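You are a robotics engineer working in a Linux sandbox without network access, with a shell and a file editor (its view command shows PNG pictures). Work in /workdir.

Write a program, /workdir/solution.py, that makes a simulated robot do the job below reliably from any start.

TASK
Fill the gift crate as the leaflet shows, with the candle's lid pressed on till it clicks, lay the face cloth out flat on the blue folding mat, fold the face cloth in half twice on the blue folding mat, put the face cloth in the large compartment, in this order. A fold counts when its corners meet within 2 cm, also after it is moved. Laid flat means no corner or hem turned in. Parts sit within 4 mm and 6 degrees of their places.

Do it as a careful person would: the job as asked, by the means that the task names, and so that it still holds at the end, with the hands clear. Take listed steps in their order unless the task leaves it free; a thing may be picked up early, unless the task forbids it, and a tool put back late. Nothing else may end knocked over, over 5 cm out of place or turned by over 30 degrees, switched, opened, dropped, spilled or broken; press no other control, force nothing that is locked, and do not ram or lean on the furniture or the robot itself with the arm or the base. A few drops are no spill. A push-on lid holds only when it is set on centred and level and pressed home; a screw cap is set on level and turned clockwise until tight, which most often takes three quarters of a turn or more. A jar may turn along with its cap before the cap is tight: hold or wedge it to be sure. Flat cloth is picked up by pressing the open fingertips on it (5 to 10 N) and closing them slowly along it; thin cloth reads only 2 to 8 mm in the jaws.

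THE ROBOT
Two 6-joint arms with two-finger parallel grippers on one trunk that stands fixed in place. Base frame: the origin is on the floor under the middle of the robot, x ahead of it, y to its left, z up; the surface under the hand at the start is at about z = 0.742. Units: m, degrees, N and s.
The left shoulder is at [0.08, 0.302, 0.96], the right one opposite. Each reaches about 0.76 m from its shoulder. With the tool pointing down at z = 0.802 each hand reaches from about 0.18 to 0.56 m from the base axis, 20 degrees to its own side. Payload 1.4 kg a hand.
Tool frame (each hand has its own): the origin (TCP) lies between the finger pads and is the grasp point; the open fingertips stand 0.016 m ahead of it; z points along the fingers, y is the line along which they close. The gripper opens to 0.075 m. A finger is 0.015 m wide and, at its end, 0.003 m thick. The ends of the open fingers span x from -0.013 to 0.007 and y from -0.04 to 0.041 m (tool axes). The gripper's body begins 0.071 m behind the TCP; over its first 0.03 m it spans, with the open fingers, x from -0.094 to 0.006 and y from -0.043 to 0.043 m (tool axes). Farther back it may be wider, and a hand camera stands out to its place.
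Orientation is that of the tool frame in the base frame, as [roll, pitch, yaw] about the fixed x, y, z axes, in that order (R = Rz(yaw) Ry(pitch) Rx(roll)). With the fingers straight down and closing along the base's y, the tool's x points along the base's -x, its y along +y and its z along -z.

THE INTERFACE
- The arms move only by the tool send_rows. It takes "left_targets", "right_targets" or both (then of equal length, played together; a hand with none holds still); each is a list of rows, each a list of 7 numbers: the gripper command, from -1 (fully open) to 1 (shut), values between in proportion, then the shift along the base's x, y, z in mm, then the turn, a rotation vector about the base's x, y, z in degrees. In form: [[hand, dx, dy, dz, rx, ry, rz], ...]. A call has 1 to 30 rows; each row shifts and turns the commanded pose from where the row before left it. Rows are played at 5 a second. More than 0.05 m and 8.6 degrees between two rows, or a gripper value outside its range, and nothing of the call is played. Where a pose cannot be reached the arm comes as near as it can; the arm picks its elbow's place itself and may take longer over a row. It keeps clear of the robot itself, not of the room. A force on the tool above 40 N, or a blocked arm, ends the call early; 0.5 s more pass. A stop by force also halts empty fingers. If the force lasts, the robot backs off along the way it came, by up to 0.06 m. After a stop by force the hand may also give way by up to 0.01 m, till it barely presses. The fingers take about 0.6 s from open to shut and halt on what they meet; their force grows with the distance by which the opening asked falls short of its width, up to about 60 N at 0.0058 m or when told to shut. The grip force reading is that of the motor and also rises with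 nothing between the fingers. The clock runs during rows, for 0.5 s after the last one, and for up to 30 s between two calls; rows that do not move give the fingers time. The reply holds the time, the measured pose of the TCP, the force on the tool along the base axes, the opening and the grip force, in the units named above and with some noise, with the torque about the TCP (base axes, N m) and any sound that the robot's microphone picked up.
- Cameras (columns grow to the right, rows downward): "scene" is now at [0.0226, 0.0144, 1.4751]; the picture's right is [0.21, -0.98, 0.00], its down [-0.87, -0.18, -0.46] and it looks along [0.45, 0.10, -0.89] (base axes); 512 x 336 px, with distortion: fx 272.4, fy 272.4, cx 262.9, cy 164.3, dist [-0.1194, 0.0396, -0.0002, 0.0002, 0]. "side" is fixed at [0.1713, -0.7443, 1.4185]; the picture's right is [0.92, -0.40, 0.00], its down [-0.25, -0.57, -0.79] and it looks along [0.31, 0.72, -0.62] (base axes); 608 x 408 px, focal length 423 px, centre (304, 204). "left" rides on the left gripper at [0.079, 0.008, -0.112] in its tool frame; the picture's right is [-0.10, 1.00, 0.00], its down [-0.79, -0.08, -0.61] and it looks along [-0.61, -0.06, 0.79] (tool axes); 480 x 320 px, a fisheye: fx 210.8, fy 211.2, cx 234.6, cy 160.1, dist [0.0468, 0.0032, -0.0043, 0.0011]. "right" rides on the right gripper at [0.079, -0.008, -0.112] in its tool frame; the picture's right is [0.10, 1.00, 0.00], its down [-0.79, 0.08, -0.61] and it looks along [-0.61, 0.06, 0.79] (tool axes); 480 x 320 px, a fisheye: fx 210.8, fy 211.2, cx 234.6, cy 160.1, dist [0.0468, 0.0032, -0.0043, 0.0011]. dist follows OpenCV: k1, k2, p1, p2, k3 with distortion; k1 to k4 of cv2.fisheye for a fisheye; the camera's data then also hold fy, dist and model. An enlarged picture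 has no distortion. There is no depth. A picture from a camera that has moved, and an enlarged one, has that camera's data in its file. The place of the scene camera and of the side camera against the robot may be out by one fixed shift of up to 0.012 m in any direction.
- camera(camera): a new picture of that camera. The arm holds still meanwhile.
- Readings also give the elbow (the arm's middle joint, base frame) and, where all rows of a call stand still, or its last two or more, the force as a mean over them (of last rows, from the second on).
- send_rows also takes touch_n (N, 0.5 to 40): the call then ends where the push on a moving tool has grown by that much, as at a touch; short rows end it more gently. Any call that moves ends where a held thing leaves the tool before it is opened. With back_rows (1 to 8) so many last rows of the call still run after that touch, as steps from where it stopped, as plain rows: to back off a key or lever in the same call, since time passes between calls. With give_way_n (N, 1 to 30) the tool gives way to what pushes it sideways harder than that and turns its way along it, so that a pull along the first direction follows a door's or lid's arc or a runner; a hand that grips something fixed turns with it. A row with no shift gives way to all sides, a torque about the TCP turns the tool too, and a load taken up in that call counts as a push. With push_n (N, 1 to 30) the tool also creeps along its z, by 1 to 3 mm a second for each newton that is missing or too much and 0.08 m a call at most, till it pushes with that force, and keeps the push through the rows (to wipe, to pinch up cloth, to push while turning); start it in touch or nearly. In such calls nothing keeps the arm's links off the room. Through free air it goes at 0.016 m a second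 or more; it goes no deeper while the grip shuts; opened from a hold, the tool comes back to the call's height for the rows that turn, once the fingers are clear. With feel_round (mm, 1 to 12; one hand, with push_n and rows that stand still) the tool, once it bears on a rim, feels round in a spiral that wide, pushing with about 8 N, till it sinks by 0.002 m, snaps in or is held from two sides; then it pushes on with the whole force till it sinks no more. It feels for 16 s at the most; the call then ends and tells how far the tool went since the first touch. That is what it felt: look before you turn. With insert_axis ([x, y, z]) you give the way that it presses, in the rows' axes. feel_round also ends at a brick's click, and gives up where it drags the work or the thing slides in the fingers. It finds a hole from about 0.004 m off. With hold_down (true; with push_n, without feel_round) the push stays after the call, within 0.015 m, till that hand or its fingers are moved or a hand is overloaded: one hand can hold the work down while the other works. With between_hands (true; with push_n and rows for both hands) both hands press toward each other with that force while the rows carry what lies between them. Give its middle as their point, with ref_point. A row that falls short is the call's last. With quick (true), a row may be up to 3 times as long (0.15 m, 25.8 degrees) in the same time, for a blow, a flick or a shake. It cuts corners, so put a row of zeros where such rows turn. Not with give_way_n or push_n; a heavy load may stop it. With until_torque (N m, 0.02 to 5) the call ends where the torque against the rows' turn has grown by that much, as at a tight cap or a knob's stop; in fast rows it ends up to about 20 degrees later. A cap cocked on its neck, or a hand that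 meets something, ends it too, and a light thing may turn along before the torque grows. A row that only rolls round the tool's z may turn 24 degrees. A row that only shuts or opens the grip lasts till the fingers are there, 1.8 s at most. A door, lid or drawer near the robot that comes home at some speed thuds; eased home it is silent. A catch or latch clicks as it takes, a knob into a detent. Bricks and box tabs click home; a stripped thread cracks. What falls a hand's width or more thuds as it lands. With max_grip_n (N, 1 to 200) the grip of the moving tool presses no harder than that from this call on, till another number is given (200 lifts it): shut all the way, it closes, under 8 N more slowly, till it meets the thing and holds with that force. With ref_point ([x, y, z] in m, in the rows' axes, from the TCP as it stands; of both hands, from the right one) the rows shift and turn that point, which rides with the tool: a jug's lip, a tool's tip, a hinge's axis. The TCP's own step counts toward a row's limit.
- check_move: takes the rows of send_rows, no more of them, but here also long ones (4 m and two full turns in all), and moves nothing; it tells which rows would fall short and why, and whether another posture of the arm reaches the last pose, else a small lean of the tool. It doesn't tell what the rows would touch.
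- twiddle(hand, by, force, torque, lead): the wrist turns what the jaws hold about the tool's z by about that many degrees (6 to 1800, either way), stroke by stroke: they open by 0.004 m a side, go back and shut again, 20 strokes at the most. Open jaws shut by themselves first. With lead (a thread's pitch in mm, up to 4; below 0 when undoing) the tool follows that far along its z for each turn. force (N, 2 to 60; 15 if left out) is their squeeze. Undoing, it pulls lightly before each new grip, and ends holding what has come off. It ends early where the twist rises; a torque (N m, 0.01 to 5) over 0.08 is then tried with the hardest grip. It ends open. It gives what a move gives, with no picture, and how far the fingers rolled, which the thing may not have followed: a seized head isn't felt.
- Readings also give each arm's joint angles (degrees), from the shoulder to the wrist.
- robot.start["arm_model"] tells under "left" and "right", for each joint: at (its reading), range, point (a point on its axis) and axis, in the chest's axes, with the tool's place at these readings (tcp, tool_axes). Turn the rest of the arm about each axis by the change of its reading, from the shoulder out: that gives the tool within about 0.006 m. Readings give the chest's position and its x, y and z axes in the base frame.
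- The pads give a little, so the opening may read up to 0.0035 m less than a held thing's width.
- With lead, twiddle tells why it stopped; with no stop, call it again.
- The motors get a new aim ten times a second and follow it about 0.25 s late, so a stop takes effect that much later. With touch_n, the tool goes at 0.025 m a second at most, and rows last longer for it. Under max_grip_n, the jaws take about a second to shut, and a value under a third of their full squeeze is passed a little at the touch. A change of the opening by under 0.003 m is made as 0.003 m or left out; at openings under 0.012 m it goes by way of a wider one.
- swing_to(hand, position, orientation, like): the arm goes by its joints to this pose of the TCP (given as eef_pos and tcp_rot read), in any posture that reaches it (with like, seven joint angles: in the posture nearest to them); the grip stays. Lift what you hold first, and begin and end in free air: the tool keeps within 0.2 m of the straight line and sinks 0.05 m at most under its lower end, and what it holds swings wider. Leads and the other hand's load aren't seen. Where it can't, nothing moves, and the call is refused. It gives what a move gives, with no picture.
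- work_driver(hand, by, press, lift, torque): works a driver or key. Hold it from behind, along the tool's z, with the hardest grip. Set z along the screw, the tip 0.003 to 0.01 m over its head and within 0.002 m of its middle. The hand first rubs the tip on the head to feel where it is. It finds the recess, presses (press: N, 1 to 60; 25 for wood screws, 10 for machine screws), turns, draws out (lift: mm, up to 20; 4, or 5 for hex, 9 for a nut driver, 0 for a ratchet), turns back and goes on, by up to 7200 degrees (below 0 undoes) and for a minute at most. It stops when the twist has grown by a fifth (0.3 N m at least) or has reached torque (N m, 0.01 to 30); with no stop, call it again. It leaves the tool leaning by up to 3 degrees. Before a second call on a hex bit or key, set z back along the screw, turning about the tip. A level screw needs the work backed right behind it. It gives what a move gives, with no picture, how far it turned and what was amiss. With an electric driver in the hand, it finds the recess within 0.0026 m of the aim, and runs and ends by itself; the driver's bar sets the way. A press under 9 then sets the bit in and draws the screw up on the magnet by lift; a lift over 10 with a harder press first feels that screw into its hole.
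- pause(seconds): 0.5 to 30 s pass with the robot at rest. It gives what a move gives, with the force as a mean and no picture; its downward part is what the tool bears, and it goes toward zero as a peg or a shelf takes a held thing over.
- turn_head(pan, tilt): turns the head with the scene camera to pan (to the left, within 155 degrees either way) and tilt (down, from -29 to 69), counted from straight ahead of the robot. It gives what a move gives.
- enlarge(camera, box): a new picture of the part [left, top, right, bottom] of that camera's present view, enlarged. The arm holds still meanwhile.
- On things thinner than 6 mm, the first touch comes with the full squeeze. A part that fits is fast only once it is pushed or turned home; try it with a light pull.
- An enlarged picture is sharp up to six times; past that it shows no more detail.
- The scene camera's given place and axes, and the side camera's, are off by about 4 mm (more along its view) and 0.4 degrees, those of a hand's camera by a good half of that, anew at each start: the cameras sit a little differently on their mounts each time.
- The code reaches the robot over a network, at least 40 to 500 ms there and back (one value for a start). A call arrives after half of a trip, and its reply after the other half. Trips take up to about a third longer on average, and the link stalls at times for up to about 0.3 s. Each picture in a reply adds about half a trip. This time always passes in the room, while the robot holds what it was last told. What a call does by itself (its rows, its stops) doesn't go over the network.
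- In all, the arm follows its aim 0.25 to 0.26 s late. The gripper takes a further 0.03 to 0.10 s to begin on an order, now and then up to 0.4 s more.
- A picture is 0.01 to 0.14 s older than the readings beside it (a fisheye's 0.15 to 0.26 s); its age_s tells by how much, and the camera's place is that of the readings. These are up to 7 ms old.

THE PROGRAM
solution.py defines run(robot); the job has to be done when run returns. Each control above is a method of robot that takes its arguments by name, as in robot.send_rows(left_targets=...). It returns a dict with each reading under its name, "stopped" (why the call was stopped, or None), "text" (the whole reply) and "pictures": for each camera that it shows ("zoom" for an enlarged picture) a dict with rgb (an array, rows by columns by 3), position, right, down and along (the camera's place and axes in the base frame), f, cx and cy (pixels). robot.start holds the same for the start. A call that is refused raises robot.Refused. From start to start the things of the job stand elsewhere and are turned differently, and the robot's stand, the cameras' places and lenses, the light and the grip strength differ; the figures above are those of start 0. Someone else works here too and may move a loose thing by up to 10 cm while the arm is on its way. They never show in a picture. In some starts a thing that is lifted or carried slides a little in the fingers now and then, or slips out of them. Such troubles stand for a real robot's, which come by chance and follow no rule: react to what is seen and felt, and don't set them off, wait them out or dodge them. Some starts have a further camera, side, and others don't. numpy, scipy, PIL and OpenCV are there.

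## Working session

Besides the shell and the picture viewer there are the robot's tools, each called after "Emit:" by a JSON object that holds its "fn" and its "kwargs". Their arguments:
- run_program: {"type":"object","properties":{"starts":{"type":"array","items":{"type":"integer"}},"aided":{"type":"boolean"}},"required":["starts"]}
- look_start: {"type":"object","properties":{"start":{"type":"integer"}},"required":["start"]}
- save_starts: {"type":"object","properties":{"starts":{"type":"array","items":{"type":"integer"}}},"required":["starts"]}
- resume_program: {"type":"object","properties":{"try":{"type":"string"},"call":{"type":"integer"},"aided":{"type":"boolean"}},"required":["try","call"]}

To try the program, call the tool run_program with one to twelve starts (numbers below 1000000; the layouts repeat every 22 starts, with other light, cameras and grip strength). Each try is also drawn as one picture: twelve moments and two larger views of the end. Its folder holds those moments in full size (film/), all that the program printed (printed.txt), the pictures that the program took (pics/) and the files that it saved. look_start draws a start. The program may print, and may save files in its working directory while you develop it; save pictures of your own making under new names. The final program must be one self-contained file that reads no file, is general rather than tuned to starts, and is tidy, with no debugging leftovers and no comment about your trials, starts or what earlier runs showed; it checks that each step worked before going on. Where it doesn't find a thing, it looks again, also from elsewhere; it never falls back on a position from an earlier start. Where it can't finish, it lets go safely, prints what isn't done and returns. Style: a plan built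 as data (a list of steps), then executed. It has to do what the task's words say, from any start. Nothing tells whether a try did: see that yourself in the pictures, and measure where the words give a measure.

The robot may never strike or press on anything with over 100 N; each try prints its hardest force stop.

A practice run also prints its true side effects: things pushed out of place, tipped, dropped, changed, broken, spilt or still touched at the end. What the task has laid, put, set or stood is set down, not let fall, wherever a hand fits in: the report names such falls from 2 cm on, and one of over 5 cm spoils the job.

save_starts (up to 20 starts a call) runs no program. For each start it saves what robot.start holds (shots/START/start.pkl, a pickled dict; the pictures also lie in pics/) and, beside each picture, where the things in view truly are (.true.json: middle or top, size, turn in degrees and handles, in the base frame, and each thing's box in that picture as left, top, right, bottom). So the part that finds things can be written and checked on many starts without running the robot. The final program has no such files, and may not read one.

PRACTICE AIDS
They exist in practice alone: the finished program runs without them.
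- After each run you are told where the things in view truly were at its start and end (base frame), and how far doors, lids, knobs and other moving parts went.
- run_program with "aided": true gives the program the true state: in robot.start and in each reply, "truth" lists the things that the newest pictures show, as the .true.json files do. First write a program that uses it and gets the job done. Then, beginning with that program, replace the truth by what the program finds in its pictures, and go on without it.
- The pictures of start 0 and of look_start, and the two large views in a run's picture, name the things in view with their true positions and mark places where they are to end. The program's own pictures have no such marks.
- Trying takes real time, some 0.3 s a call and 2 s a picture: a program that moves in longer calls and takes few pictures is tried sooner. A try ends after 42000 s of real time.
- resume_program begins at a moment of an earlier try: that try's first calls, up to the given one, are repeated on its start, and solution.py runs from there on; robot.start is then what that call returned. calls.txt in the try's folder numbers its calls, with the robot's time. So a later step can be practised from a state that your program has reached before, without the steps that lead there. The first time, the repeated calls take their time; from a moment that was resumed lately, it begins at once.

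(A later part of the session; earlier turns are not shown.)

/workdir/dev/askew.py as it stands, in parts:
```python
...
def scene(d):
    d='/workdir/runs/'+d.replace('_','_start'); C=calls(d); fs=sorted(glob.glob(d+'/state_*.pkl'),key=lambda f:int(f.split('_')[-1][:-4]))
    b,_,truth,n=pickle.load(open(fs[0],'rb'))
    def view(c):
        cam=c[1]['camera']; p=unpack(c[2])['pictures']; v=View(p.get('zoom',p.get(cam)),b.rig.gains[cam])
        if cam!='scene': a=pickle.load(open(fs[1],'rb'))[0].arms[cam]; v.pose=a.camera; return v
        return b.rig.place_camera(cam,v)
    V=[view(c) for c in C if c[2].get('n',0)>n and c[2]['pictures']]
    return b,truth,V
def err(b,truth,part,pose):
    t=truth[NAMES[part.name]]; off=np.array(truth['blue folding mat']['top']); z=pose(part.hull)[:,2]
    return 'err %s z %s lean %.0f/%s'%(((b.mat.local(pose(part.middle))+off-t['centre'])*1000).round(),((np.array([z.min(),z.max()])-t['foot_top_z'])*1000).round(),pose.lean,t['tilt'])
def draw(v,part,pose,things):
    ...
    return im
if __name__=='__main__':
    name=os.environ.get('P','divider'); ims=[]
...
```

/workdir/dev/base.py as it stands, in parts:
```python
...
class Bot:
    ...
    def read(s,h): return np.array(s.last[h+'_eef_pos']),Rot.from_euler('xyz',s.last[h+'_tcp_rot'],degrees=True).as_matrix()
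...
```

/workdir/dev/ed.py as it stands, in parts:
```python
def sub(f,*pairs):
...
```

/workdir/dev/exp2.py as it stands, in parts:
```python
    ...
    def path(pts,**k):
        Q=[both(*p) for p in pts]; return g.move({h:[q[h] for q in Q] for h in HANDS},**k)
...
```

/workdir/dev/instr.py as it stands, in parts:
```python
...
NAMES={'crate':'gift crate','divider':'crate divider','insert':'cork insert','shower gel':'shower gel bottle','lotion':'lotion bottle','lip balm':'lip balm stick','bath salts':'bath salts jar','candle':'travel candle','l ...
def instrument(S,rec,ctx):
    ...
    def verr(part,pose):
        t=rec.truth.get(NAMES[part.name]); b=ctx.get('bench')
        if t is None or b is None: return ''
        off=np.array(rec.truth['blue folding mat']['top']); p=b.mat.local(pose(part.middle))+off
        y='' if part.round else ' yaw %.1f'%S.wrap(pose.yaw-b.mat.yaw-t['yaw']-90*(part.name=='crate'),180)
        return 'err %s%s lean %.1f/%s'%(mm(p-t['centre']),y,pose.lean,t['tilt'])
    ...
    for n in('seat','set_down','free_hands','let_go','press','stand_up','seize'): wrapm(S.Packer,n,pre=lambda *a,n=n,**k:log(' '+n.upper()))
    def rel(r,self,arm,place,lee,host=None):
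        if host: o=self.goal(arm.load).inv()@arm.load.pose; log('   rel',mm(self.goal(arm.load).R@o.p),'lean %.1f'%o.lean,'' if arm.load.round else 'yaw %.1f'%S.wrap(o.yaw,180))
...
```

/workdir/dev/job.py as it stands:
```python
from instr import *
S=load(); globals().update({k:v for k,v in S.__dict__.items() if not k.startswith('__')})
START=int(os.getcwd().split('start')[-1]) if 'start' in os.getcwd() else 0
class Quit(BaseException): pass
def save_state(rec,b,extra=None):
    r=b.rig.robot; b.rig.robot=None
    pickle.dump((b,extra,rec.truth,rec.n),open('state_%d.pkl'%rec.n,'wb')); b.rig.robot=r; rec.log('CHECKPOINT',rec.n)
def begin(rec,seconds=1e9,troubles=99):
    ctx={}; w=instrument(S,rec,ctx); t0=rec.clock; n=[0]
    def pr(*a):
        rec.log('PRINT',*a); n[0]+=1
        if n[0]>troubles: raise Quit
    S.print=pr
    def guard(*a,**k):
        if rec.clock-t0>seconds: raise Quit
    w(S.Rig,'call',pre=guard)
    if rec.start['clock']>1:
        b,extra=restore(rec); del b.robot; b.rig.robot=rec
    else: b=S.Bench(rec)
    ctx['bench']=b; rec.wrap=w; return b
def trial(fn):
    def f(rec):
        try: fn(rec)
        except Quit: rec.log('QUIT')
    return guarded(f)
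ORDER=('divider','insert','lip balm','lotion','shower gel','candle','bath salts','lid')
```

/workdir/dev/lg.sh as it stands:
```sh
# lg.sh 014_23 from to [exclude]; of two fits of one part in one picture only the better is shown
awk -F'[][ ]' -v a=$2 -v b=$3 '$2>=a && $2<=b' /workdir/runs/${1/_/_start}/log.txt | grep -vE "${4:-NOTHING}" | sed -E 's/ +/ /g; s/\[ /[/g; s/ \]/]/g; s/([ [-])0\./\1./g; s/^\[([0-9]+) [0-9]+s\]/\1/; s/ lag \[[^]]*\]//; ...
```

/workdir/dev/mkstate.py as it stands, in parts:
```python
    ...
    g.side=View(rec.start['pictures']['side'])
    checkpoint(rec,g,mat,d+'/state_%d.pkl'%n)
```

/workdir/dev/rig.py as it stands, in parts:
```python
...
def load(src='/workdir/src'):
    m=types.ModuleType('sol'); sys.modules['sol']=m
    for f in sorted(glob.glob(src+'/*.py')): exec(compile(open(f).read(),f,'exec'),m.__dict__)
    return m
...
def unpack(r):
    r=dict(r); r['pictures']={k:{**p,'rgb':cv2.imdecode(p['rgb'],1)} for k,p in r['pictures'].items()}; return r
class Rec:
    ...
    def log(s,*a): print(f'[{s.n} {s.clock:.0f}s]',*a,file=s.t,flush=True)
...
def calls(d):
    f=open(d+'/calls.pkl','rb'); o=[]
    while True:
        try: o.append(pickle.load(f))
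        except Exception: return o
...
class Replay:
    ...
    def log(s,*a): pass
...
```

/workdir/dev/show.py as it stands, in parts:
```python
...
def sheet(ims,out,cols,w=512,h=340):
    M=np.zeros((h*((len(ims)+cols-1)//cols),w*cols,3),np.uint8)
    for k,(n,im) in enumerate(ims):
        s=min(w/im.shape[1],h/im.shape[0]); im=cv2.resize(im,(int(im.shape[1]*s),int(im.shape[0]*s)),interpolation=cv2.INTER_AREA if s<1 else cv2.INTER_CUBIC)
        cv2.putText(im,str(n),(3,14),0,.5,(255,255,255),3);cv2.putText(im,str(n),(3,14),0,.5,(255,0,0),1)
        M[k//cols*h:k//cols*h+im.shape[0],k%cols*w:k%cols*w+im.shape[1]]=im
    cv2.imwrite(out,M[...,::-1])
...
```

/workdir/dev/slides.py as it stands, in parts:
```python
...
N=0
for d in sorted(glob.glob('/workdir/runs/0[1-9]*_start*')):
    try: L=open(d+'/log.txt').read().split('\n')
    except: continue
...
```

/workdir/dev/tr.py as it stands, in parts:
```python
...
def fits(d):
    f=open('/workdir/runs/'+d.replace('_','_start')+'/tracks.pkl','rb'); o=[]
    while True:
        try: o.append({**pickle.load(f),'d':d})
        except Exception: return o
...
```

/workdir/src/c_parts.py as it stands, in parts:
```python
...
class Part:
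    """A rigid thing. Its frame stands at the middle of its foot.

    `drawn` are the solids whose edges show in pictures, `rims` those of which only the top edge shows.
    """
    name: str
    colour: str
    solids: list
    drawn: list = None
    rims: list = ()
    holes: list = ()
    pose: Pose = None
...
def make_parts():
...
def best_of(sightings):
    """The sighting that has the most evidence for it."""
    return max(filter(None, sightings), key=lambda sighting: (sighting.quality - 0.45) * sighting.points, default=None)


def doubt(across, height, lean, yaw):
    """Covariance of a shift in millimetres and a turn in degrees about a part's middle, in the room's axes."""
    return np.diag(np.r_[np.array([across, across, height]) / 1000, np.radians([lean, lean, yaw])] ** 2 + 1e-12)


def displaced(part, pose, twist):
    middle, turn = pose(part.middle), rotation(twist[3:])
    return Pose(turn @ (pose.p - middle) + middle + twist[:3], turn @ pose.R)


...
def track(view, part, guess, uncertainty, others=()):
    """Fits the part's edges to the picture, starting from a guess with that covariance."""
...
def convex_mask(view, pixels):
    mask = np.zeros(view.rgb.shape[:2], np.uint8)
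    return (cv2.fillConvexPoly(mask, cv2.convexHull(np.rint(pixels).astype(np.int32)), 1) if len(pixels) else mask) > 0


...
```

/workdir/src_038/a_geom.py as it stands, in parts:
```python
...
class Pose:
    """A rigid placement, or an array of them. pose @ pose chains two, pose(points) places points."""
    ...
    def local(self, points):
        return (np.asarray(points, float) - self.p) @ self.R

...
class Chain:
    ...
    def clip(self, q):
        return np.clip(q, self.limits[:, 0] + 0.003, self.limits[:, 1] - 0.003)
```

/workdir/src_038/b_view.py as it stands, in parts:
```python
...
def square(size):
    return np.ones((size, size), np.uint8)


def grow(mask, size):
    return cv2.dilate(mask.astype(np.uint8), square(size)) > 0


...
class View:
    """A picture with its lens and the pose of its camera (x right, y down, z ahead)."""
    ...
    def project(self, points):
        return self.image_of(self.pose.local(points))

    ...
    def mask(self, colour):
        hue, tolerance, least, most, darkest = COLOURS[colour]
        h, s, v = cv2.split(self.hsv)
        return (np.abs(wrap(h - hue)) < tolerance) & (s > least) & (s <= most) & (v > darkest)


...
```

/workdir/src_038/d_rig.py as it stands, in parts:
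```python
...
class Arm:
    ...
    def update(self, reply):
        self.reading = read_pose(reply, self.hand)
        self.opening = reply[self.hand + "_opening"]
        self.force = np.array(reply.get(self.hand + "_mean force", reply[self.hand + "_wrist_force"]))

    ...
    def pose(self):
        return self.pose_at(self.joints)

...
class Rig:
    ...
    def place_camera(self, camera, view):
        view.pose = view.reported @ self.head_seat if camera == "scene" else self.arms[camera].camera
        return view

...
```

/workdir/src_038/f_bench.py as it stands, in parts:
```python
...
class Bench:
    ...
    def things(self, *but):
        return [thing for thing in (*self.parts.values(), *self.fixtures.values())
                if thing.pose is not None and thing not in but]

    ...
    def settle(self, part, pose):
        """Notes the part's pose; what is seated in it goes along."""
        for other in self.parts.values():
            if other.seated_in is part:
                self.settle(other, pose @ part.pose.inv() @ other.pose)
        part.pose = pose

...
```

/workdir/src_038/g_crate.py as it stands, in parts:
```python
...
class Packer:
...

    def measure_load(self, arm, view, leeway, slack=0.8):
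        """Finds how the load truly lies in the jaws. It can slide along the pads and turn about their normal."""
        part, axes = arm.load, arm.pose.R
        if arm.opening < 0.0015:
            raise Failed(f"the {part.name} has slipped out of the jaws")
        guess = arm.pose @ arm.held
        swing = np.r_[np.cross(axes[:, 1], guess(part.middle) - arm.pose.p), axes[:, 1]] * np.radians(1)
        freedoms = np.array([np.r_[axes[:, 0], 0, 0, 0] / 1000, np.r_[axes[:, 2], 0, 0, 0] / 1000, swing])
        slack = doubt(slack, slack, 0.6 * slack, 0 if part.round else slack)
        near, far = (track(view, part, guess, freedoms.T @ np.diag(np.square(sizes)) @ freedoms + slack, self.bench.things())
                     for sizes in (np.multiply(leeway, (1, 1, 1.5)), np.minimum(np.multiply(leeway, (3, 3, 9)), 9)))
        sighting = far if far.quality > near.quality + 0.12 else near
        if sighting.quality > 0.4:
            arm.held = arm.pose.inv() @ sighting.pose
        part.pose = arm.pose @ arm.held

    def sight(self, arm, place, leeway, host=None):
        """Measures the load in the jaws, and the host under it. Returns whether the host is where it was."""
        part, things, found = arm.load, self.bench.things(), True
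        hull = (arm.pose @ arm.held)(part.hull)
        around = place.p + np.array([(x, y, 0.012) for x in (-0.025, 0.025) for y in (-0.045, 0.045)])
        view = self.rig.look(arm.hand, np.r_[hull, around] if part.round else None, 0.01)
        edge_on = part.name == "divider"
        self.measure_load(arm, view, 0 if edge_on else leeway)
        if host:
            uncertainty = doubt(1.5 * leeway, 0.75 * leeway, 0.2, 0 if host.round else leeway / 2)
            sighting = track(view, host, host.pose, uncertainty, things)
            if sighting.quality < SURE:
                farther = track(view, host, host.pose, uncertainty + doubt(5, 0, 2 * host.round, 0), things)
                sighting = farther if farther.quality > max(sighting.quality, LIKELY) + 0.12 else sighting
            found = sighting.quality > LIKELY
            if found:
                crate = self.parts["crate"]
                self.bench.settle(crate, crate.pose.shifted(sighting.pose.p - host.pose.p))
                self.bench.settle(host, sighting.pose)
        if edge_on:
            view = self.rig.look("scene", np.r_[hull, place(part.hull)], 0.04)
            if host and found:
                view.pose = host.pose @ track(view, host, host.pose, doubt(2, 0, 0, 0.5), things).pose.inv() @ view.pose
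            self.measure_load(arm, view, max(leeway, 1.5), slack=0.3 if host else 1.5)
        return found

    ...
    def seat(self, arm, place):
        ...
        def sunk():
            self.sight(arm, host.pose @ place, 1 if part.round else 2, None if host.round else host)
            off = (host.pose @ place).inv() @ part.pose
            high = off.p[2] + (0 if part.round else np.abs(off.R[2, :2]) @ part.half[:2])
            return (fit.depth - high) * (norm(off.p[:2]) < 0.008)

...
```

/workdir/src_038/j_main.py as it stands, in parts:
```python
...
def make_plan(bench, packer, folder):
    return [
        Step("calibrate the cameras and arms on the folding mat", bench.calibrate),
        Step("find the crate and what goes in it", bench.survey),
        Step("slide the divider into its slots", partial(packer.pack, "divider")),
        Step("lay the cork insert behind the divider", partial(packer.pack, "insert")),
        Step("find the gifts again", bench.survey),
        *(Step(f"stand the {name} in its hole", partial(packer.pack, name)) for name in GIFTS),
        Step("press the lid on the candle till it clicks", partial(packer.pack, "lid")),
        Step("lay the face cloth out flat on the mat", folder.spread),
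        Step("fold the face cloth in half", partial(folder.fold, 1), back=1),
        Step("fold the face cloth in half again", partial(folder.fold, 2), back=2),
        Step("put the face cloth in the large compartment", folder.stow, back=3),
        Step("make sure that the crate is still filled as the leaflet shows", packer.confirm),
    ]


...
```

```bash
cd /workdir && cat > dev/held.py <<'E'
"""offline: wider search of the load in the jaws, on logged hand pictures"""
from job import *
def loadall(f):
    f=open(f,'rb')
    while True:
        try: yield pickle.load(f)
        except Exception: return
def cases(d,qmax=.62):
    T=list(loadall(d+'/tracks.pkl')); C={c[2].get('n'):c for c in calls(d)}; fs=sorted(glob.glob(d+'/state_*.pkl'),key=lambda f:int(f.split('_')[-1][:-4]))
    b=pickle.load(open(fs[0],'rb'))[0]
    for a,c in zip(T,T[1:]):
        if a['n']==c['n'] and a['part']==c['part'] and a['cam'] in HANDS and a['part'] not in('divider','crate') and np.allclose(a['guess'][0],c['guess'][0]) and abs(a['unc'][2,2]-c['unc'][2,2])>1e-6:
            s=c if c['q']>a['q']+.12 else a
            if s['q']>qmax: continue
            r=unpack(C[a['n']][2]); v=View(list(r['pictures'].values())[0],a['gains']); v.pose=Pose(*a['view']); arm=b.arms[a['cam']]; arm.reading=v.reported@arm.nominal_mount.inv()
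            for th in (*b.parts.values(),*b.fixtures.values()): th.pose=Pose(*a['others'][th.name]) if th.name in a['others'] else None
            t={x['name']:x for x in r['truth']}.get(NAMES[a['part']])
            yield a['n'],b,arm,v,b.parts[a['part']],Pose(*a['guess']),s,t
if __name__=='__main__':
  for d in sorted(sum((glob.glob('/workdir/runs/'+x.replace('_','_start')+'*') for x in sys.argv[1:]),[])):
    k=0; tt=time.process_time()
    MT=[x for x in calls(d)[0][2]['truth'] if x['name']=='blue folding mat'][0]['top']
    for n,b,arm,v,part,guess,s,t in cases(d):
        k+=1
        if k>14: break
        axes=arm.pose.R; swing=np.r_[np.cross(axes[:,1],guess(part.middle)-arm.pose.p),axes[:,1]]*np.radians(1)
        fr=np.array([np.r_[axes[:,0],0,0,0]/1000,np.r_[axes[:,2],0,0,0]/1000,swing]); unc=fr.T@np.diag(np.square((3,3,5)))@fr+doubt(.8,.8,.5,0 if part.round else .8)
        R=[(track(v,part,displaced(part,guess,np.r_[-drop*axes[2,::2],turn]@fr),unc,b.things()),drop,turn) for drop in (0,9,18) for turn in (-24,-12,0,12,24)]
        w=max(R,key=lambda r:r[0].quality)
        e=lambda p:'%s lean %.0f/%s'%(((b.mat.local(p(part.middle))+MT-t['centre'])*1000).round().astype(int).tolist(),p.lean,t['tilt']) if t else '?'
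        if w[0].quality>s['q']+.06: print(d[-12:].replace('start',''),n,part.name,'q %.2f'%s['q'],e(Pose(*s['pose'])),'-> q %.2f n%d'%(w[0].quality,w[0].points),w[1:],e(w[0].pose),flush=True)
    print(d[-12:],k,'cases cpu %.0f'%(time.process_time()-tt),flush=True)
E
(timeout 560 python3 dev/held.py 039 > /tmp/h39.txt 2>&1 &) ; timeout 560 python3 dev/held.py 035 > /tmp/h35.txt 2>&1; sleep 5; cat /tmp/h39.txt /tmp/h35.txt | cut -c1-160
```

```text
039_start496 0 cases cpu 0
039_start497 0 cases cpu 0
039_start498 0 cases cpu 0
039_start499 1 cases cpu 1
039_500 199 lip balm q 0.56 [1, -1, 0] lean 1/0 -> q 0.67 n125 (0, 12) [2, 0, -1] lean 5/0
039_500 222 lotion q 0.52 [7, 0, 21] lean 23/18 -> q 0.83 n234 (9, 0) [0, 0, 0] lean 18/18
039_500 224 lotion q 0.49 [5, 0, 20] lean 18/13 -> q 0.80 n191 (18, 0) [0, 0, -2] lean 14/13
039_500 226 lotion q 0.51 [5, 0, 19] lean 18/13 -> q 0.77 n179 (18, -12) [0, 0, -3] lean 13/13
039_500 228 lotion q 0.45 [5, 0, 19] lean 18/12 -> q 0.78 n193 (18, 0) [0, 0, -2] lean 13/12
039_500 230 lotion q 0.33 [5, 1, 15] lean 3/15 -> q 0.72 n153 (9, 24) [-1, 1, -4] lean 17/15
039_500 232 lotion q 0.38 [5, 0, 17] lean 1/13 -> q 0.69 n157 (18, 12) [-1, 1, -1] lean 15/13
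039_500 235 lotion q 0.37 [9, 0, 15] lean 13/23 -> q 0.70 n227 (18, 0) [-1, 0, -2] lean 23/23
039_500 238 lotion q 0.37 [9, 0, 15] lean 13/22 -> q 0.71 n226 (18, 12) [-1, 0, -2] lean 23/22
039_500 241 lotion q 0.37 [8, 0, 18] lean 18/22 -> q 0.70 n224 (18, 0) [-1, 0, -1] lean 23/22
039_500 243 lotion q 0.36 [3, 0, 14] lean 3/13 -> q 0.58 n131 (9, 12) [-1, 0, -5] lean 15/13
039_500 245 lotion q 0.36 [3, 0, 18] lean 3/16 -> q 0.71 n165 (9, 24) [-1, 0, -2] lean 17/16
039_500 248 lotion q 0.43 [9, -1, 17] lean 31/31 -> q 0.66 n228 (18, 24) [-2, -1, -2] lean 33/31
039_500 250 lotion q 0.45 [5, -1, 17] lean 18/17 -> q 0.75 n168 (18, -12) [-1, -1, -3] lean 19/17
039_start500 15 cases cpu 13
039_start501 0 cases cpu 0
039_502 60 insert q 0.60 [1, 1, -2] lean 1/0 -> q 0.96 n284 (0, 24) [-3, 1, 2] lean 34/0
039_start502 1 cases cpu 1
039_start503 0 cases cpu 0
039_start504 0 cases cpu 0
039_start505 0 cases cpu 0
039_start506 0 cases cpu 0
039_start507 0 cases cpu 0
035_441 50 insert q 0.60 [-2, 3, 4] lean 1/2 -> q 0.83 n200 (18, 24) [-4, 3, -17] lean 20/2
035_start441 1 cases cpu 1
035_start442 0 cases cpu 0
035_start443 1 cases cpu 1
035_start444 1 cases cpu 1
035_445 198 candle q 0.59 [-1, 0, 1] lean 13/17 -> q 0.68 n157 (0, 12) [0, -1, 0] lean 17/17
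035_445 202 candle q 0.60 [-1, -1, 3] lean 19/23 -> q 0.72 n156 (18, 12) [-3, -1, -6] lean 23/23
035_start445 3 cases cpu 2
035_446 83 insert q 0.32 [-4, 0, -7] lean 2/13 -> q 0.87 n315 (0, 24) [1, -1, -3] lean 13/13
035_start446 1 cases cpu 1
035_449 63 insert q 0.33 [0, 0, -4] lean 7/9 -> q 0.75 n308 (0, 12) [5, -1, -2] lean 7/9
035_449 77 insert q 0.00 [1, 0, -2] lean 0/0 -> q 0.82 n46 (0, -24) [3, 0, -6] lean 19/0
035_start449 2 cases cpu 1
035_451 54 insert q 0.22 [-5, 0, -7] lean 2/6 -> q 0.32 n298 (18, 0) [4, 1, -12] lean 2/6
035_451 56 insert q 0.31 [-5, 0, -11] lean 4/12 -> q 0.59 n63 (18, 24) [-17, -2, -33] lean 26/12
035_451 58 insert q 0.55 [-2, 1, 1] lean 3/4 -> q 0.68 n377 (0, 0) [-2, 1, 0] lean 3/4
035_451 66 insert q 0.00 [-1, 0, -2] lean 1/0 -> q 0.26 n77 (0, -24) [10, 0, 2] lean 26/0
035_451 146 lotion q 0.59 [-3, -2, 3] lean 1/2 -> q 0.68 n174 (0, 0) [-3, -2, 3] lean 2/2
035_start451 5 cases cpu 4
035_start453 0 cases cpu 0
035_start454 0 cases cpu 0
035_start459 0 cases cpu 0
035_start460 5 cases cpu 4
```

```bash
cd /workdir && bash dev/lg.sh 035_451 48 60 'travel' | cut -c1-120; bash dev/lg.sh 039_502 60 60;  bash dev/lg.sh 035_441 50 50; python3 dev/show.py 3 1.0 035_451:50-58 039_502:60 035_441:50
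```

```text
48 grip {'right': (0.0, .0306, 37.2)}
48 SEAT
50 insert q .94 [2.7 1.2 1.2] .8° err [.6 1 -1.3] yaw -.5 lean 5.0/4
50 insert q .94 [2.7 1.2 1.2] .8° err [.6 1 -1.3] yaw -.5 lean 5.0/4
50 crate q .79 [- -.7 -.8] .0° err [.1 -.1 -.8] yaw -.1 lean .0/0
50 rel [2.4 -1.9 67.5] lean 5.0 yaw -.4
51 r z .8260 off [.1 -.8 -1.2] [ .1 -.2] F [-  1] o .0306
52 insert q .92 [- .1 ] .0° err [.4 .2 -.7] yaw -.3 lean 5.1/5
52 insert q .92 [- .1 ] .0° err [.4 .2 -.7] yaw -.3 lean 5.1/5
52 crate q .74 [- -.3 -] .0° err [.1 -.4 -.8] yaw -.1 lean .0/0
52 rel [ -4.3 52.1] lean 5.0 yaw -.2
53 r z .7989 off [-1.2 -4.1 3.2] [-1.9 - -.1] F [-2 5 11] o .0315
54 insert q .22 [-4.7 -.7 -4.8] 1.7° err [-4.8 -.4 -7] yaw -.2 lean 1.8/6
54 insert q .24 [-6.8 .7 -7.4] 2.1° err [-6.9 1 -9.6] yaw 1.5 lean 1.9/6
54 crate q .79 [ .3 -1.4] .1° err [.1 -.2 -2.2] yaw -.2 lean .0/0
54 rel [-1.4 -2.3 30] lean .9 yaw .0
55 r z .7705 off [-4.6 -4.3 13.6] [-1.8 .9 -.2] F [-10 - 36] o .0321
56 insert q .31 [-1.6 .6 -.5] 2.7° err [-4.9 -.4 -10.7] yaw 1.3 lean 4.3/12
56 insert q .34 [-2.4 .6 -2.2] 3.3° err [-5.7 -.3 -12.4] yaw .3 lean 4.4/12
56 crate q .25 [-.1 7.5 1.9] .7° err [ 7.4 -.3] yaw .5 lean .1/0
56 crate q .32 [2.3 -13 2.2] 1.5° err [2.4 -13.1 -] yaw -1.7 lean .1/0
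56 rel [-3.9 -4.8 12] lean 2.1 yaw -.2
57 r z .8220 off [.4 1.3 -.5] [-.1 .1 -.2] F [  -2] o .0306
58 insert q .55 [-1.9 -.4 -1.6] 3.2° err [-2.2 .7 .6] yaw 2.4 lean 2.8/4
58 insert q .38 [1.2 -.5 -11.2] .4° err [.9 .6 -9] yaw .8 lean .3/4
58 crate q .72 [- -.2 1] .1° err [-.9 -.4 -1.2] yaw -.2 lean .0/0
58 rel [-.4 .8 47.8] lean 2.7 yaw 1.5
59 r z .8275 off [.3 2 -.4] [.4 -.1 -.1] F [-3 -1 ] o .0306
60 insert q .93 [2.3 -.7 -2.6] 2.5° err [.6 .2 -1.1] yaw -.1 lean 6.4/6
60 insert q .93 [2.4 -.7 -2.7] 2.5° err [.6 .2 -1.2] yaw -.1 lean 6.4/6
60 crate q .77 [ .1 ] .1° err [-.9 -.2 -1.2] yaw -.1 lean .0/0
60 rel [2.2 -2.8 50.1] lean 6.4 yaw -2.0
60 insert q .60 [.1 -.1 -.2] .6° err [1.4 1.3 -1.7] yaw -.1 lean .6/0
60 insert q .59 [.1 -.1 -.3] .9° err [1.5 1.3 -1.8] yaw -.1 lean .9/0
60 crate q .64 [-.1 .4 -.2] .2° err [.1 - -1.5] yaw .1 lean .1/0
60 crate q .64 [-.1 .4 -.2] .2° err [.1 - -1.5] yaw .1 lean .1/0
60 rel [.1 -.9 -.4] lean .5 yaw -.1
60 LET_GO
50 insert q .60 [1.5 .5 1.8] .6° err [-1.5 3.3 3.6] yaw -.4 lean .6/2
50 insert q .60 [1.5 .5 1.8] .6° err [-1.5 3.3 3.6] yaw -.4 lean .6/2
7
```

View /workdir/view/a.png

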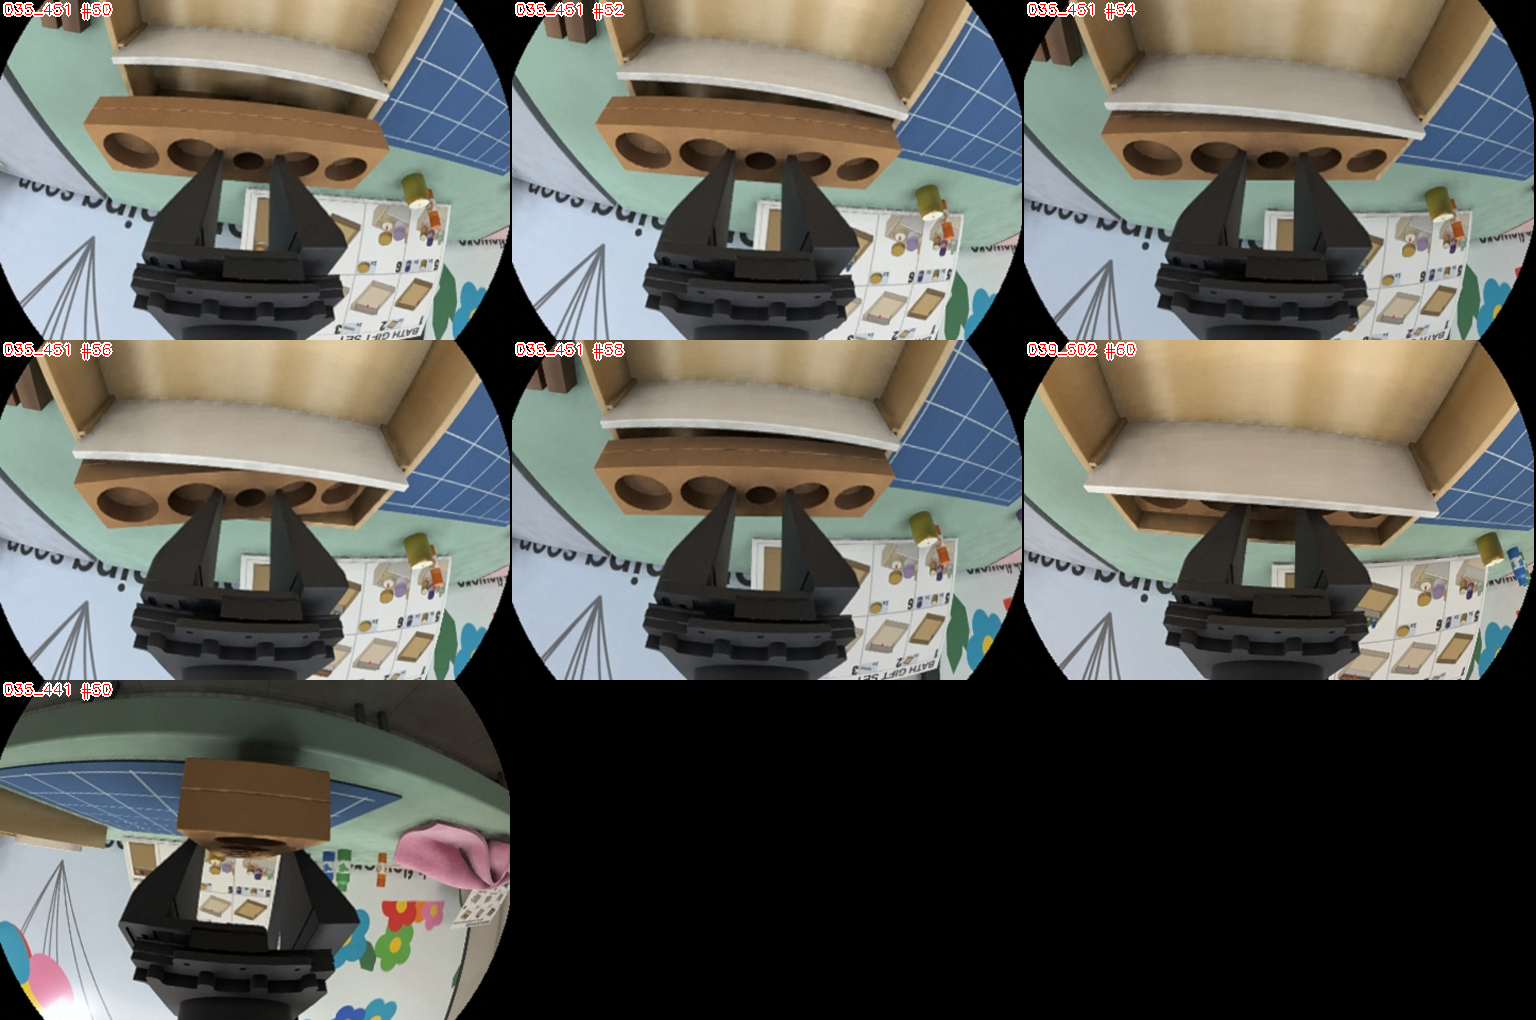

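```bash
cd /workdir && python3 - <<'E'
import sys; sys.path.insert(0,'dev')
from ed import sub
sub('src/g_crate.py','def measure_load(self, arm, view, leeway, slack=0.8):\n        """Finds how the load truly lies in the jaws. It can slide along the pads and turn about their normal."""',
'def measure_load(self, arm, view, leeway, slack=0.8, aloft=True):\n        """Finds how the load truly lies in the jaws. It can slide along the pads and turn about their normal, aloft even by much."""',
'''        near, far = (track(view, part, guess, freedoms.T @ np.diag(np.square(sizes)) @ freedoms + slack, self.bench.things())
                     for sizes in (np.multiply(leeway, (1, 1, 1.5)), np.minimum(np.multiply(leeway, (3, 3, 9)), 9)))
''','''
        def fitted(sizes, sag=0, turn=0):
            start = displaced(part, guess, np.r_[-sag * axes[2, ::2], turn] @ freedoms)
            return track(view, part, start, freedoms.T @ np.diag(np.square(sizes)) @ freedoms + slack, self.bench.things())

        near, far = fitted(np.multiply(leeway, (1, 1, 1.5))), fitted(np.minimum(np.multiply(leeway, (3, 3, 9)), 9))
        if aloft and leeway and max(near.quality, far.quality) < (0.63 if part.round else 0.56):
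            far = best_of(fitted((3, 3, 5), sag, turn) for sag in (0, 9, 18) for turn in range(-24, 25, 12))
''',
'def sight(self, arm, place, leeway, host=None):','def sight(self, arm, place, leeway, host=None, aloft=True):',
'self.measure_load(arm, view, 0 if edge_on else leeway)','self.measure_load(arm, view, 0 if edge_on else leeway, aloft=aloft)',
'self.measure_load(arm, view, max(leeway, 1.5), slack=0.3 if host else 1.5)','self.measure_load(arm, view, max(leeway, 1.5), 0.3 if host else 1.5, aloft)',
'self.sight(arm, host.pose @ place, 1 if part.round else 2, None if host.round else host)','self.sight(arm, host.pose @ place, 1 if part.round else 2, None if host.round else host, aloft=False)')
sub('dev/instr.py','def rel(r,self,arm,place,lee,host=None):','def rel(r,self,arm,place,lee,host=None,aloft=True):')
E
sed -n 110,135p src/b_view.py
cat > dev/hue.py <<'E'
from held import *
from show import sheet
ims=[]
for d in sorted(glob.glob('/workdir/runs/035_start*')+glob.glob('/workdir/runs/039_start*')):
    T=[t for t in loadall(d+'/tracks.pkl') if t['cam']=='scene' and t['part']=='insert' and t['q']>.8 and abs(t['pose'][0][2]-.746)<.003]
    if not T: continue
    a=T[0]; C={c[2].get('n'):c for c in calls(d)}; P=make_parts(); ins=P['insert']; cr=P['crate']
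    c=[t for t in loadall(d+'/tracks.pkl') if t['n']==a['n']-1]
    if not c or c[0]['part']!='crate': continue
    v=View(list(unpack(C[c[0]['n']][2])['pictures'].values())[0],a['gains']); v.pose=Pose(*c[0]['view'])
    ip,cp=Pose(*a['pose']),Pose(*c[0]['pose'])
    top=convex_mask(v,v.project(ip([(x,y,.026) for x in(-.075,.075) for y in(-.008,.022)])))
    crate=convex_mask(v,v.project(cp(cr.hull)))&~grow(convex_mask(v,v.project(ip(ins.hull))),9)&(v.hsv[...,1]>.3)&(v.hsv[...,0]<60)
    h=v.hsv[...,0]; s=v.hsv[...,1]
    print(d[-12:],'cork hue',np.percentile(h[top],[5,50,95]).round(),'sat',np.percentile(s[top],[5,50,95]).round(2),'wood hue',np.percentile(h[crate],[1,5,25,50,95]).round(),'sat',np.percentile(s[crate],[5,50,95]).round(2))
    ims.append((d[-3:],cv2.applyColorMap(np.clip((h-np.median(h[crate])+12)*255/16,0,255).astype(np.uint8),cv2.COLORMAP_JET)[...,::-1].copy()))
sheet(ims[:12],'/workdir/view/a.png',4,400,270)
E
python3 dev/hue.py
```

```text
    def white_balance(self, table_points):
        """Gains that turn the commonest colour at these points into the table's green."""
        pixels = self.project(table_points)
        at = np.rint(pixels[self.contains(pixels)]).astype(int)
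        colours = self.smooth[at[:, 1], at[:, 0]]
        logs = np.log(TABLE_GREEN / colours[colours.min(1) > 0.2])
        logs -= logs.mean(1, keepdims=True)
        alike = max(cKDTree(logs).query_ball_point(logs, 0.03), key=len)
        return np.exp(np.median(logs[alike], 0))

    def mask(self, colour):
        hue, tolerance, least, most, darkest = COLOURS[colour]
        h, s, v = cv2.split(self.hsv)
        return (np.abs(wrap(h - hue)) < tolerance) & (s > least) & (s <= most) & (v > darkest)


def meet_plane(camera, local_rays, z):
    rays = local_rays @ camera.R.T
    return camera.p + rays * ((z - camera.p[2]) / np.minimum(rays[..., 2:], -0.03))


def solve(residuals, scale, start=None, spread=1.0, rounds=8, usual=0.0):
    """Least squares that discounts residuals beyond `spread`; a parameter `scale` off `usual` costs one unit."""
    scale = np.asarray(scale, float)
    eye = np.eye(len(scale))
    x = np.zeros(len(scale)) if start is None else (start - usual) / scale
035_start441 cork hue [28. 30. 32.] sat [0.45 0.49 0.58] wood hue [33. 36. 39. 41. 44.] sat [0.31 0.38 0.5 ]
035_start442 cork hue [28. 31. 32.] sat [0.46 0.5  0.58] wood hue [34. 36. 40. 41. 43.] sat [0.31 0.39 0.48]
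035_start443 cork hue [27. 30. 32.] sat [0.45 0.49 0.56] wood hue [33. 36. 39. 40. 44.] sat [0.31 0.37 0.47]
035_start444 cork hue [28. 30. 33.] sat [0.45 0.49 0.56] wood hue [33. 36. 40. 41. 45.] sat [0.31 0.37 0.47]
035_start445 cork hue [27. 31. 33.] sat [0.45 0.49 0.57] wood hue [33. 35. 39. 40. 44.] sat [0.31 0.37 0.5 ]
035_start446 cork hue [28. 31. 33.] sat [0.46 0.5  0.58] wood hue [33. 36. 40. 41. 43.] sat [0.31 0.39 0.49]
035_start449 cork hue [28. 31. 33.] sat [0.45 0.49 0.57] wood hue [34. 36. 40. 41. 44.] sat [0.31 0.38 0.49]
035_start451 cork hue [28. 30. 32.] sat [0.45 0.49 0.56] wood hue [35. 36. 39. 40. 44.] sat [0.31 0.37 0.47]
035_start454 cork hue [28. 30. 32.] sat [0.45 0.49 0.57] wood hue [34. 36. 39. 41. 44.] sat [0.31 0.38 0.49]
035_start459 cork hue [28. 30. 32.] sat [0.44 0.48 0.54] wood hue [33. 36. 39. 41. 44.] sat [0.31 0.38 0.48]
035_start460 cork hue [28. 30. 32.] sat [0.45 0.5  0.58] wood hue [33. 36. 39. 40. 44.] sat [0.31 0.38 0.48]
039_start496 cork hue [28. 30. 32.] sat [0.44 0.48 0.56] wood hue [34. 36. 39. 41. 44.] sat [0.3  0.38 0.49]
039_start499 cork hue [28. 31. 33.] sat [0.45 0.49 0.56] wood hue [33. 36. 40. 41. 44.] sat [0.31 0.38 0.48]
039_start500 cork hue [28. 30. 31.] sat [0.45 0.49 0.56] wood hue [33. 36. 39. 40. 43.] sat [0.31 0.38 0.49]
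039_start502 cork hue [27. 30. 32.] sat [0.46 0.5  0.6 ] wood hue [33. 35. 39. 41. 43.] sat [0.31 0.38 0.49]
039_start503 cork hue [28. 31. 33.] sat [0.45 0.49 0.57] wood hue [34. 36. 39. 41. 44.] sat [0.31 0.38 0.49]
039_start505 cork hue [28. 31. 32.] sat [0.45 0.49 0.57] wood hue [33. 36. 39. 41. 43.] sat [0.31 0.38 0.49]
039_start507 cork hue [27. 31. 33.] sat [0.45 0.49 0.57] wood hue [33. 36. 39. 41. 44.] sat [0.31 0.38 0.49]
```

View /workdir/view/a.png

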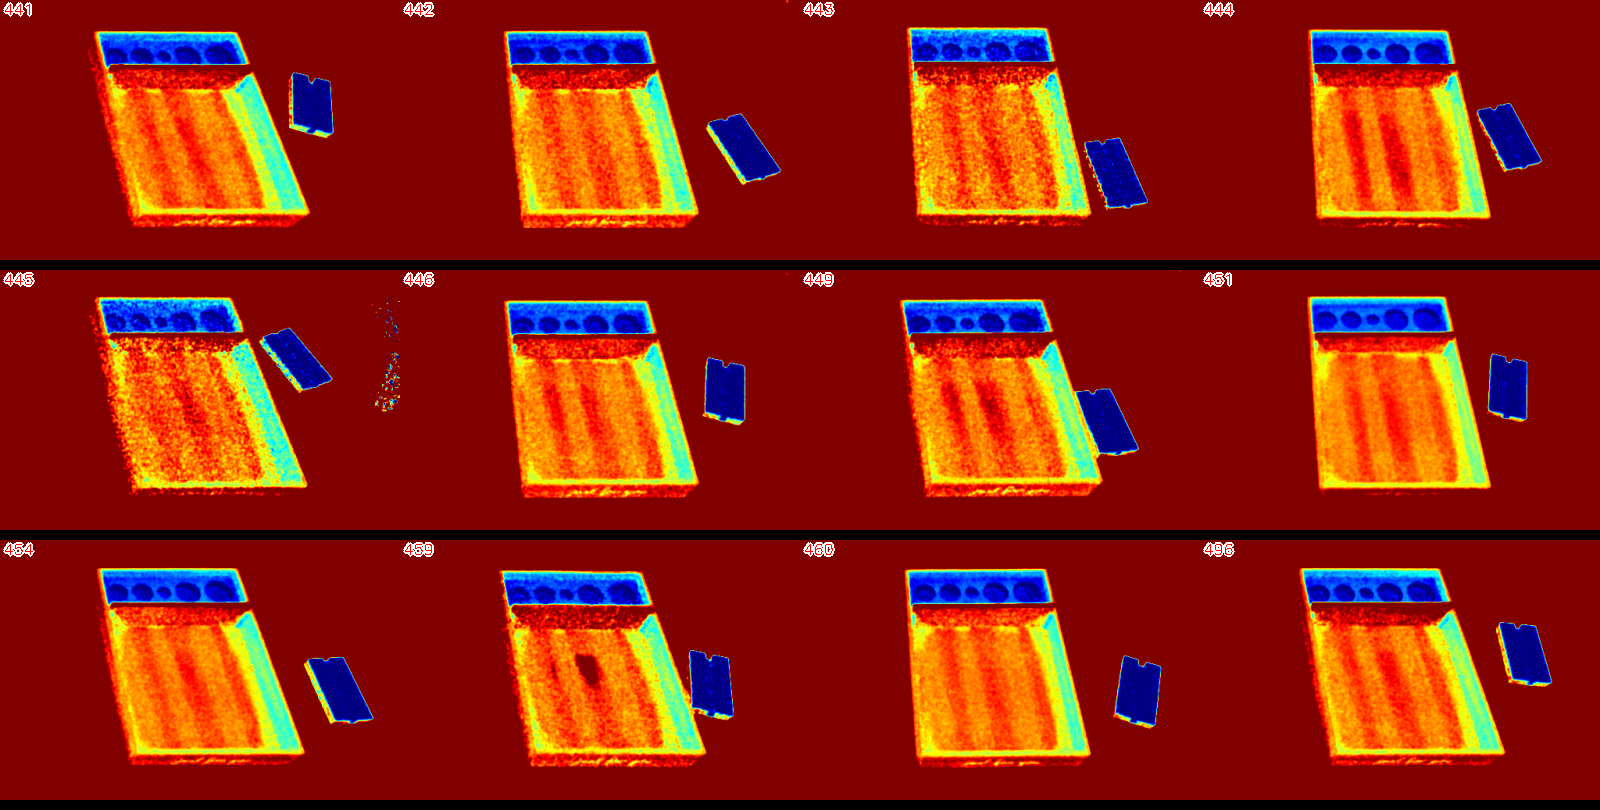

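```bash
cd /workdir && cat > dev/ins.py <<'E'
"""offline: the first tiles after a drop"""
from job import *
from show import sheet
from askew import err,draw
def scene(d,k=0):
    d='/workdir/runs/'+d.replace('_','_start'); C=calls(d); L=open(d+'/log.txt').read().split('\n')
    n=[int(l[1:].split()[0]) for l in L if 'DROP' in l][k]
    b=pickle.load(open(d+'/state_%d.pkl'%n,'rb'))[0]; V=[]; truth={}
    for c in C:
        if c[2].get('n',0)>n and c[2]['pictures'] and len(V)<12 and c[1]['camera']=='scene':
            r=unpack(c[2]); p=r['pictures']; V.append(b.rig.place_camera('scene',View(p.get('zoom',p.get('scene')),b.rig.gains['scene'])))
            truth.update({t['name']:t for t in r.get('truth',[])})
    truth['blue folding mat']=[x for x in C[0][2]['truth'] if x['name']=='blue folding mat'][0]
    for a in b.arms.values(): a.load=None
    cr=b.parts['crate']; b.settle(cr,track(V[0],cr,cr.pose,doubt(3,1,0,2),[]).pose)
    return b,truth,V[1:]
if __name__=='__main__':
    ims=[]
    for d in sys.argv[1:]:
        b,truth,V=scene(d); m=lambda v,lo,hi:(v.hsv[...,0]>lo)&(v.hsv[...,0]<hi)&(v.hsv[...,1]>.36)
        v=max(V[:4],key=lambda v:m(v,24,34).sum()); im=(np.clip(v.rgb,0,1)*255).astype(np.uint8)
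        im[m(v,16,24)]=(0,0,255); im[m(v,24,33)]=(255,0,0); im[m(v,33,35)]=(255,255,0); im[m(v,35,37)]=(0,255,255); ims.append((d,im)); print(d,len(V),truth.get('cork insert'))
    sheet(ims,'/workdir/view/a.png',4,420,400)
E
python3 dev/ins.py 039_497 039_498 039_501 039_504 039_506 039_500 039_503 039_507 | cut -c1-200
```

```text
039_497 11 {'name': 'cork insert', 'centre': [0.686, -0.36, 0.781], 'size': [0.189, 0.052, 0.026], 'yaw': 176.0, 'tilt': 17, 'foot_top_z': [0.74, 0.822]}
039_498 11 {'name': 'cork insert', 'centre': [0.495, -0.149, 0.779], 'size': [0.189, 0.052, 0.026], 'yaw': -65.0, 'tilt': 15, 'foot_top_z': [0.742, 0.816]}
039_501 11 {'name': 'cork insert', 'centre': [0.53, -0.183, 0.779], 'size': [0.189, 0.052, 0.026], 'yaw': -93.0, 'tilt': 12, 'foot_top_z': [0.746, 0.812]}
039_504 11 {'name': 'cork insert', 'centre': [0.53, -0.18, 0.79], 'size': [0.189, 0.052, 0.026], 'yaw': -89.0, 'tilt': 33, 'foot_top_z': [0.746, 0.834]}
039_506 11 None
039_500 11 {'name': 'cork insert', 'centre': [0.582, -0.381, 0.759], 'size': [0.189, 0.052, 0.026], 'yaw': -90.0, 'tilt': 0, 'foot_top_z': [0.746, 0.772]}
039_503 11 {'name': 'cork insert', 'centre': [0.583, -0.33, 0.759], 'size': [0.189, 0.052, 0.026], 'yaw': -90.0, 'tilt': 0, 'foot_top_z': [0.746, 0.772]}
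039_507 11 {'name': 'cork insert', 'centre': [0.584, -0.381, 0.759], 'size': [0.189, 0.052, 0.026], 'yaw': -90.0, 'tilt': 0, 'foot_top_z': [0.746, 0.772]}
```

View /workdir/view/a.png

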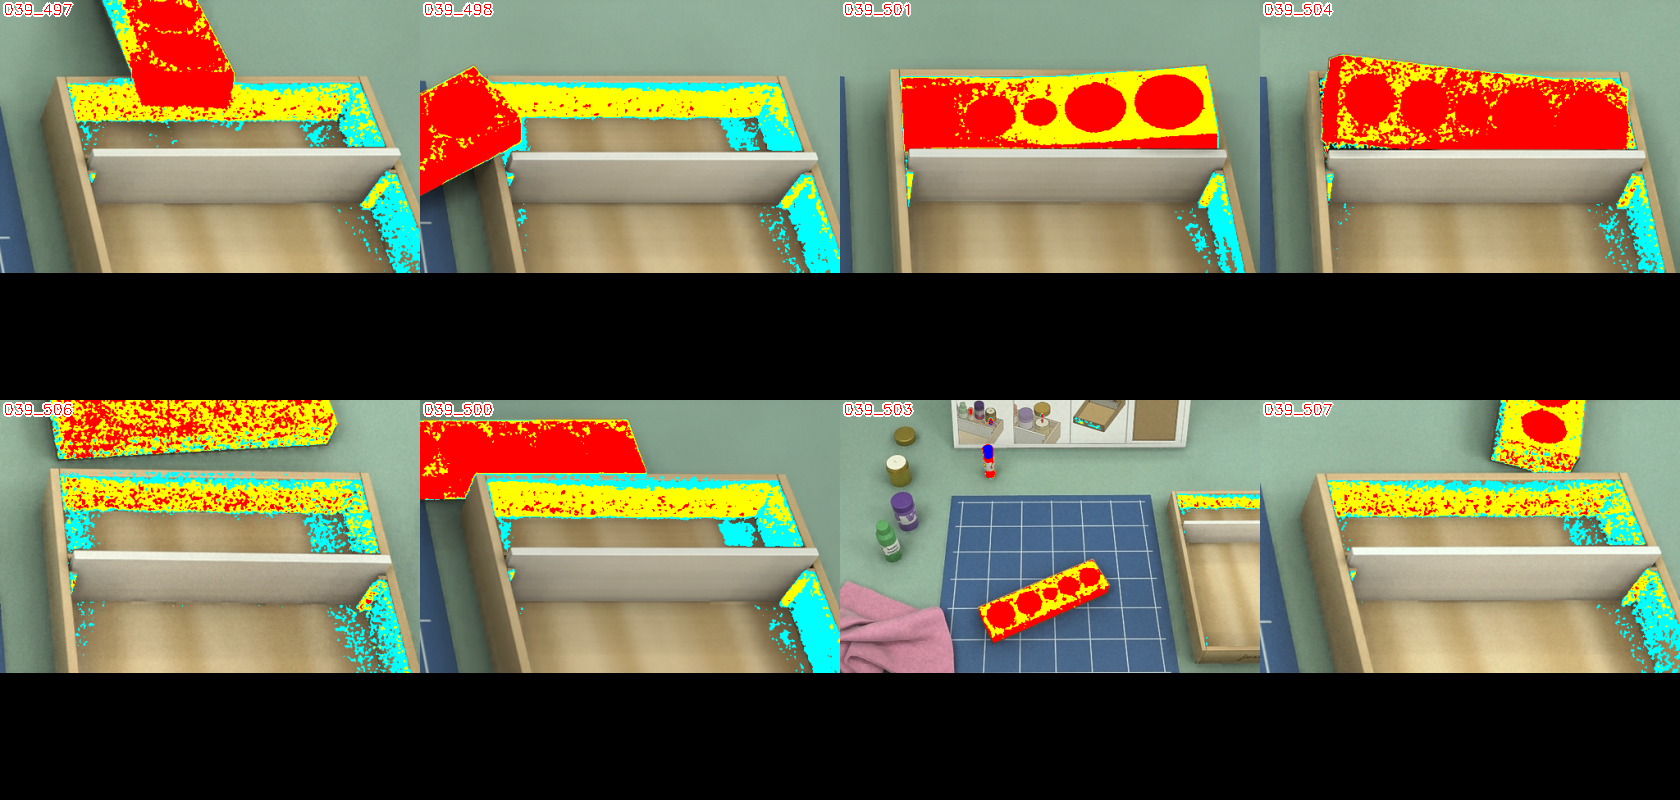

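```bash
cd /workdir && cat > dev/t.py <<'E'
from ins import *
ims=[]
for d in sys.argv[1:]:
    b,truth,V=scene(d); v=V[0]; h,s,val=cv2.split(v.hsv); x=h-12*val
    im=cv2.applyColorMap(np.clip((x-22)*255/14,0,255).astype(np.uint8),cv2.COLORMAP_JET)[...,::-1].copy(); im[(s<.3)|(h>60)]=0; ims.append((d,im))
for d in sys.argv[1:]:
    b,truth,V=scene(d); v=V[0]; h,s,val=cv2.split(v.hsv); x=h-12*val/np.percentile(val,90)*.75; print(np.percentile(val,90))
    im=(np.clip(v.rgb,0,1)*255).astype(np.uint8); im[v.mask('cork')&(x<27.5)]=(255,0,0); ims.append((d,im))
sheet(ims,'/workdir/view/a.png',4,420,275)
E
python3 dev/t.py 039_497 039_498 039_501 039_504 039_506 039_500 039_503 039_507 | cut -c1-200
```

```text
0.7564774
0.73000604
0.69935983
0.7320801
0.76153994
0.71512747
0.8135066
0.8241912
```

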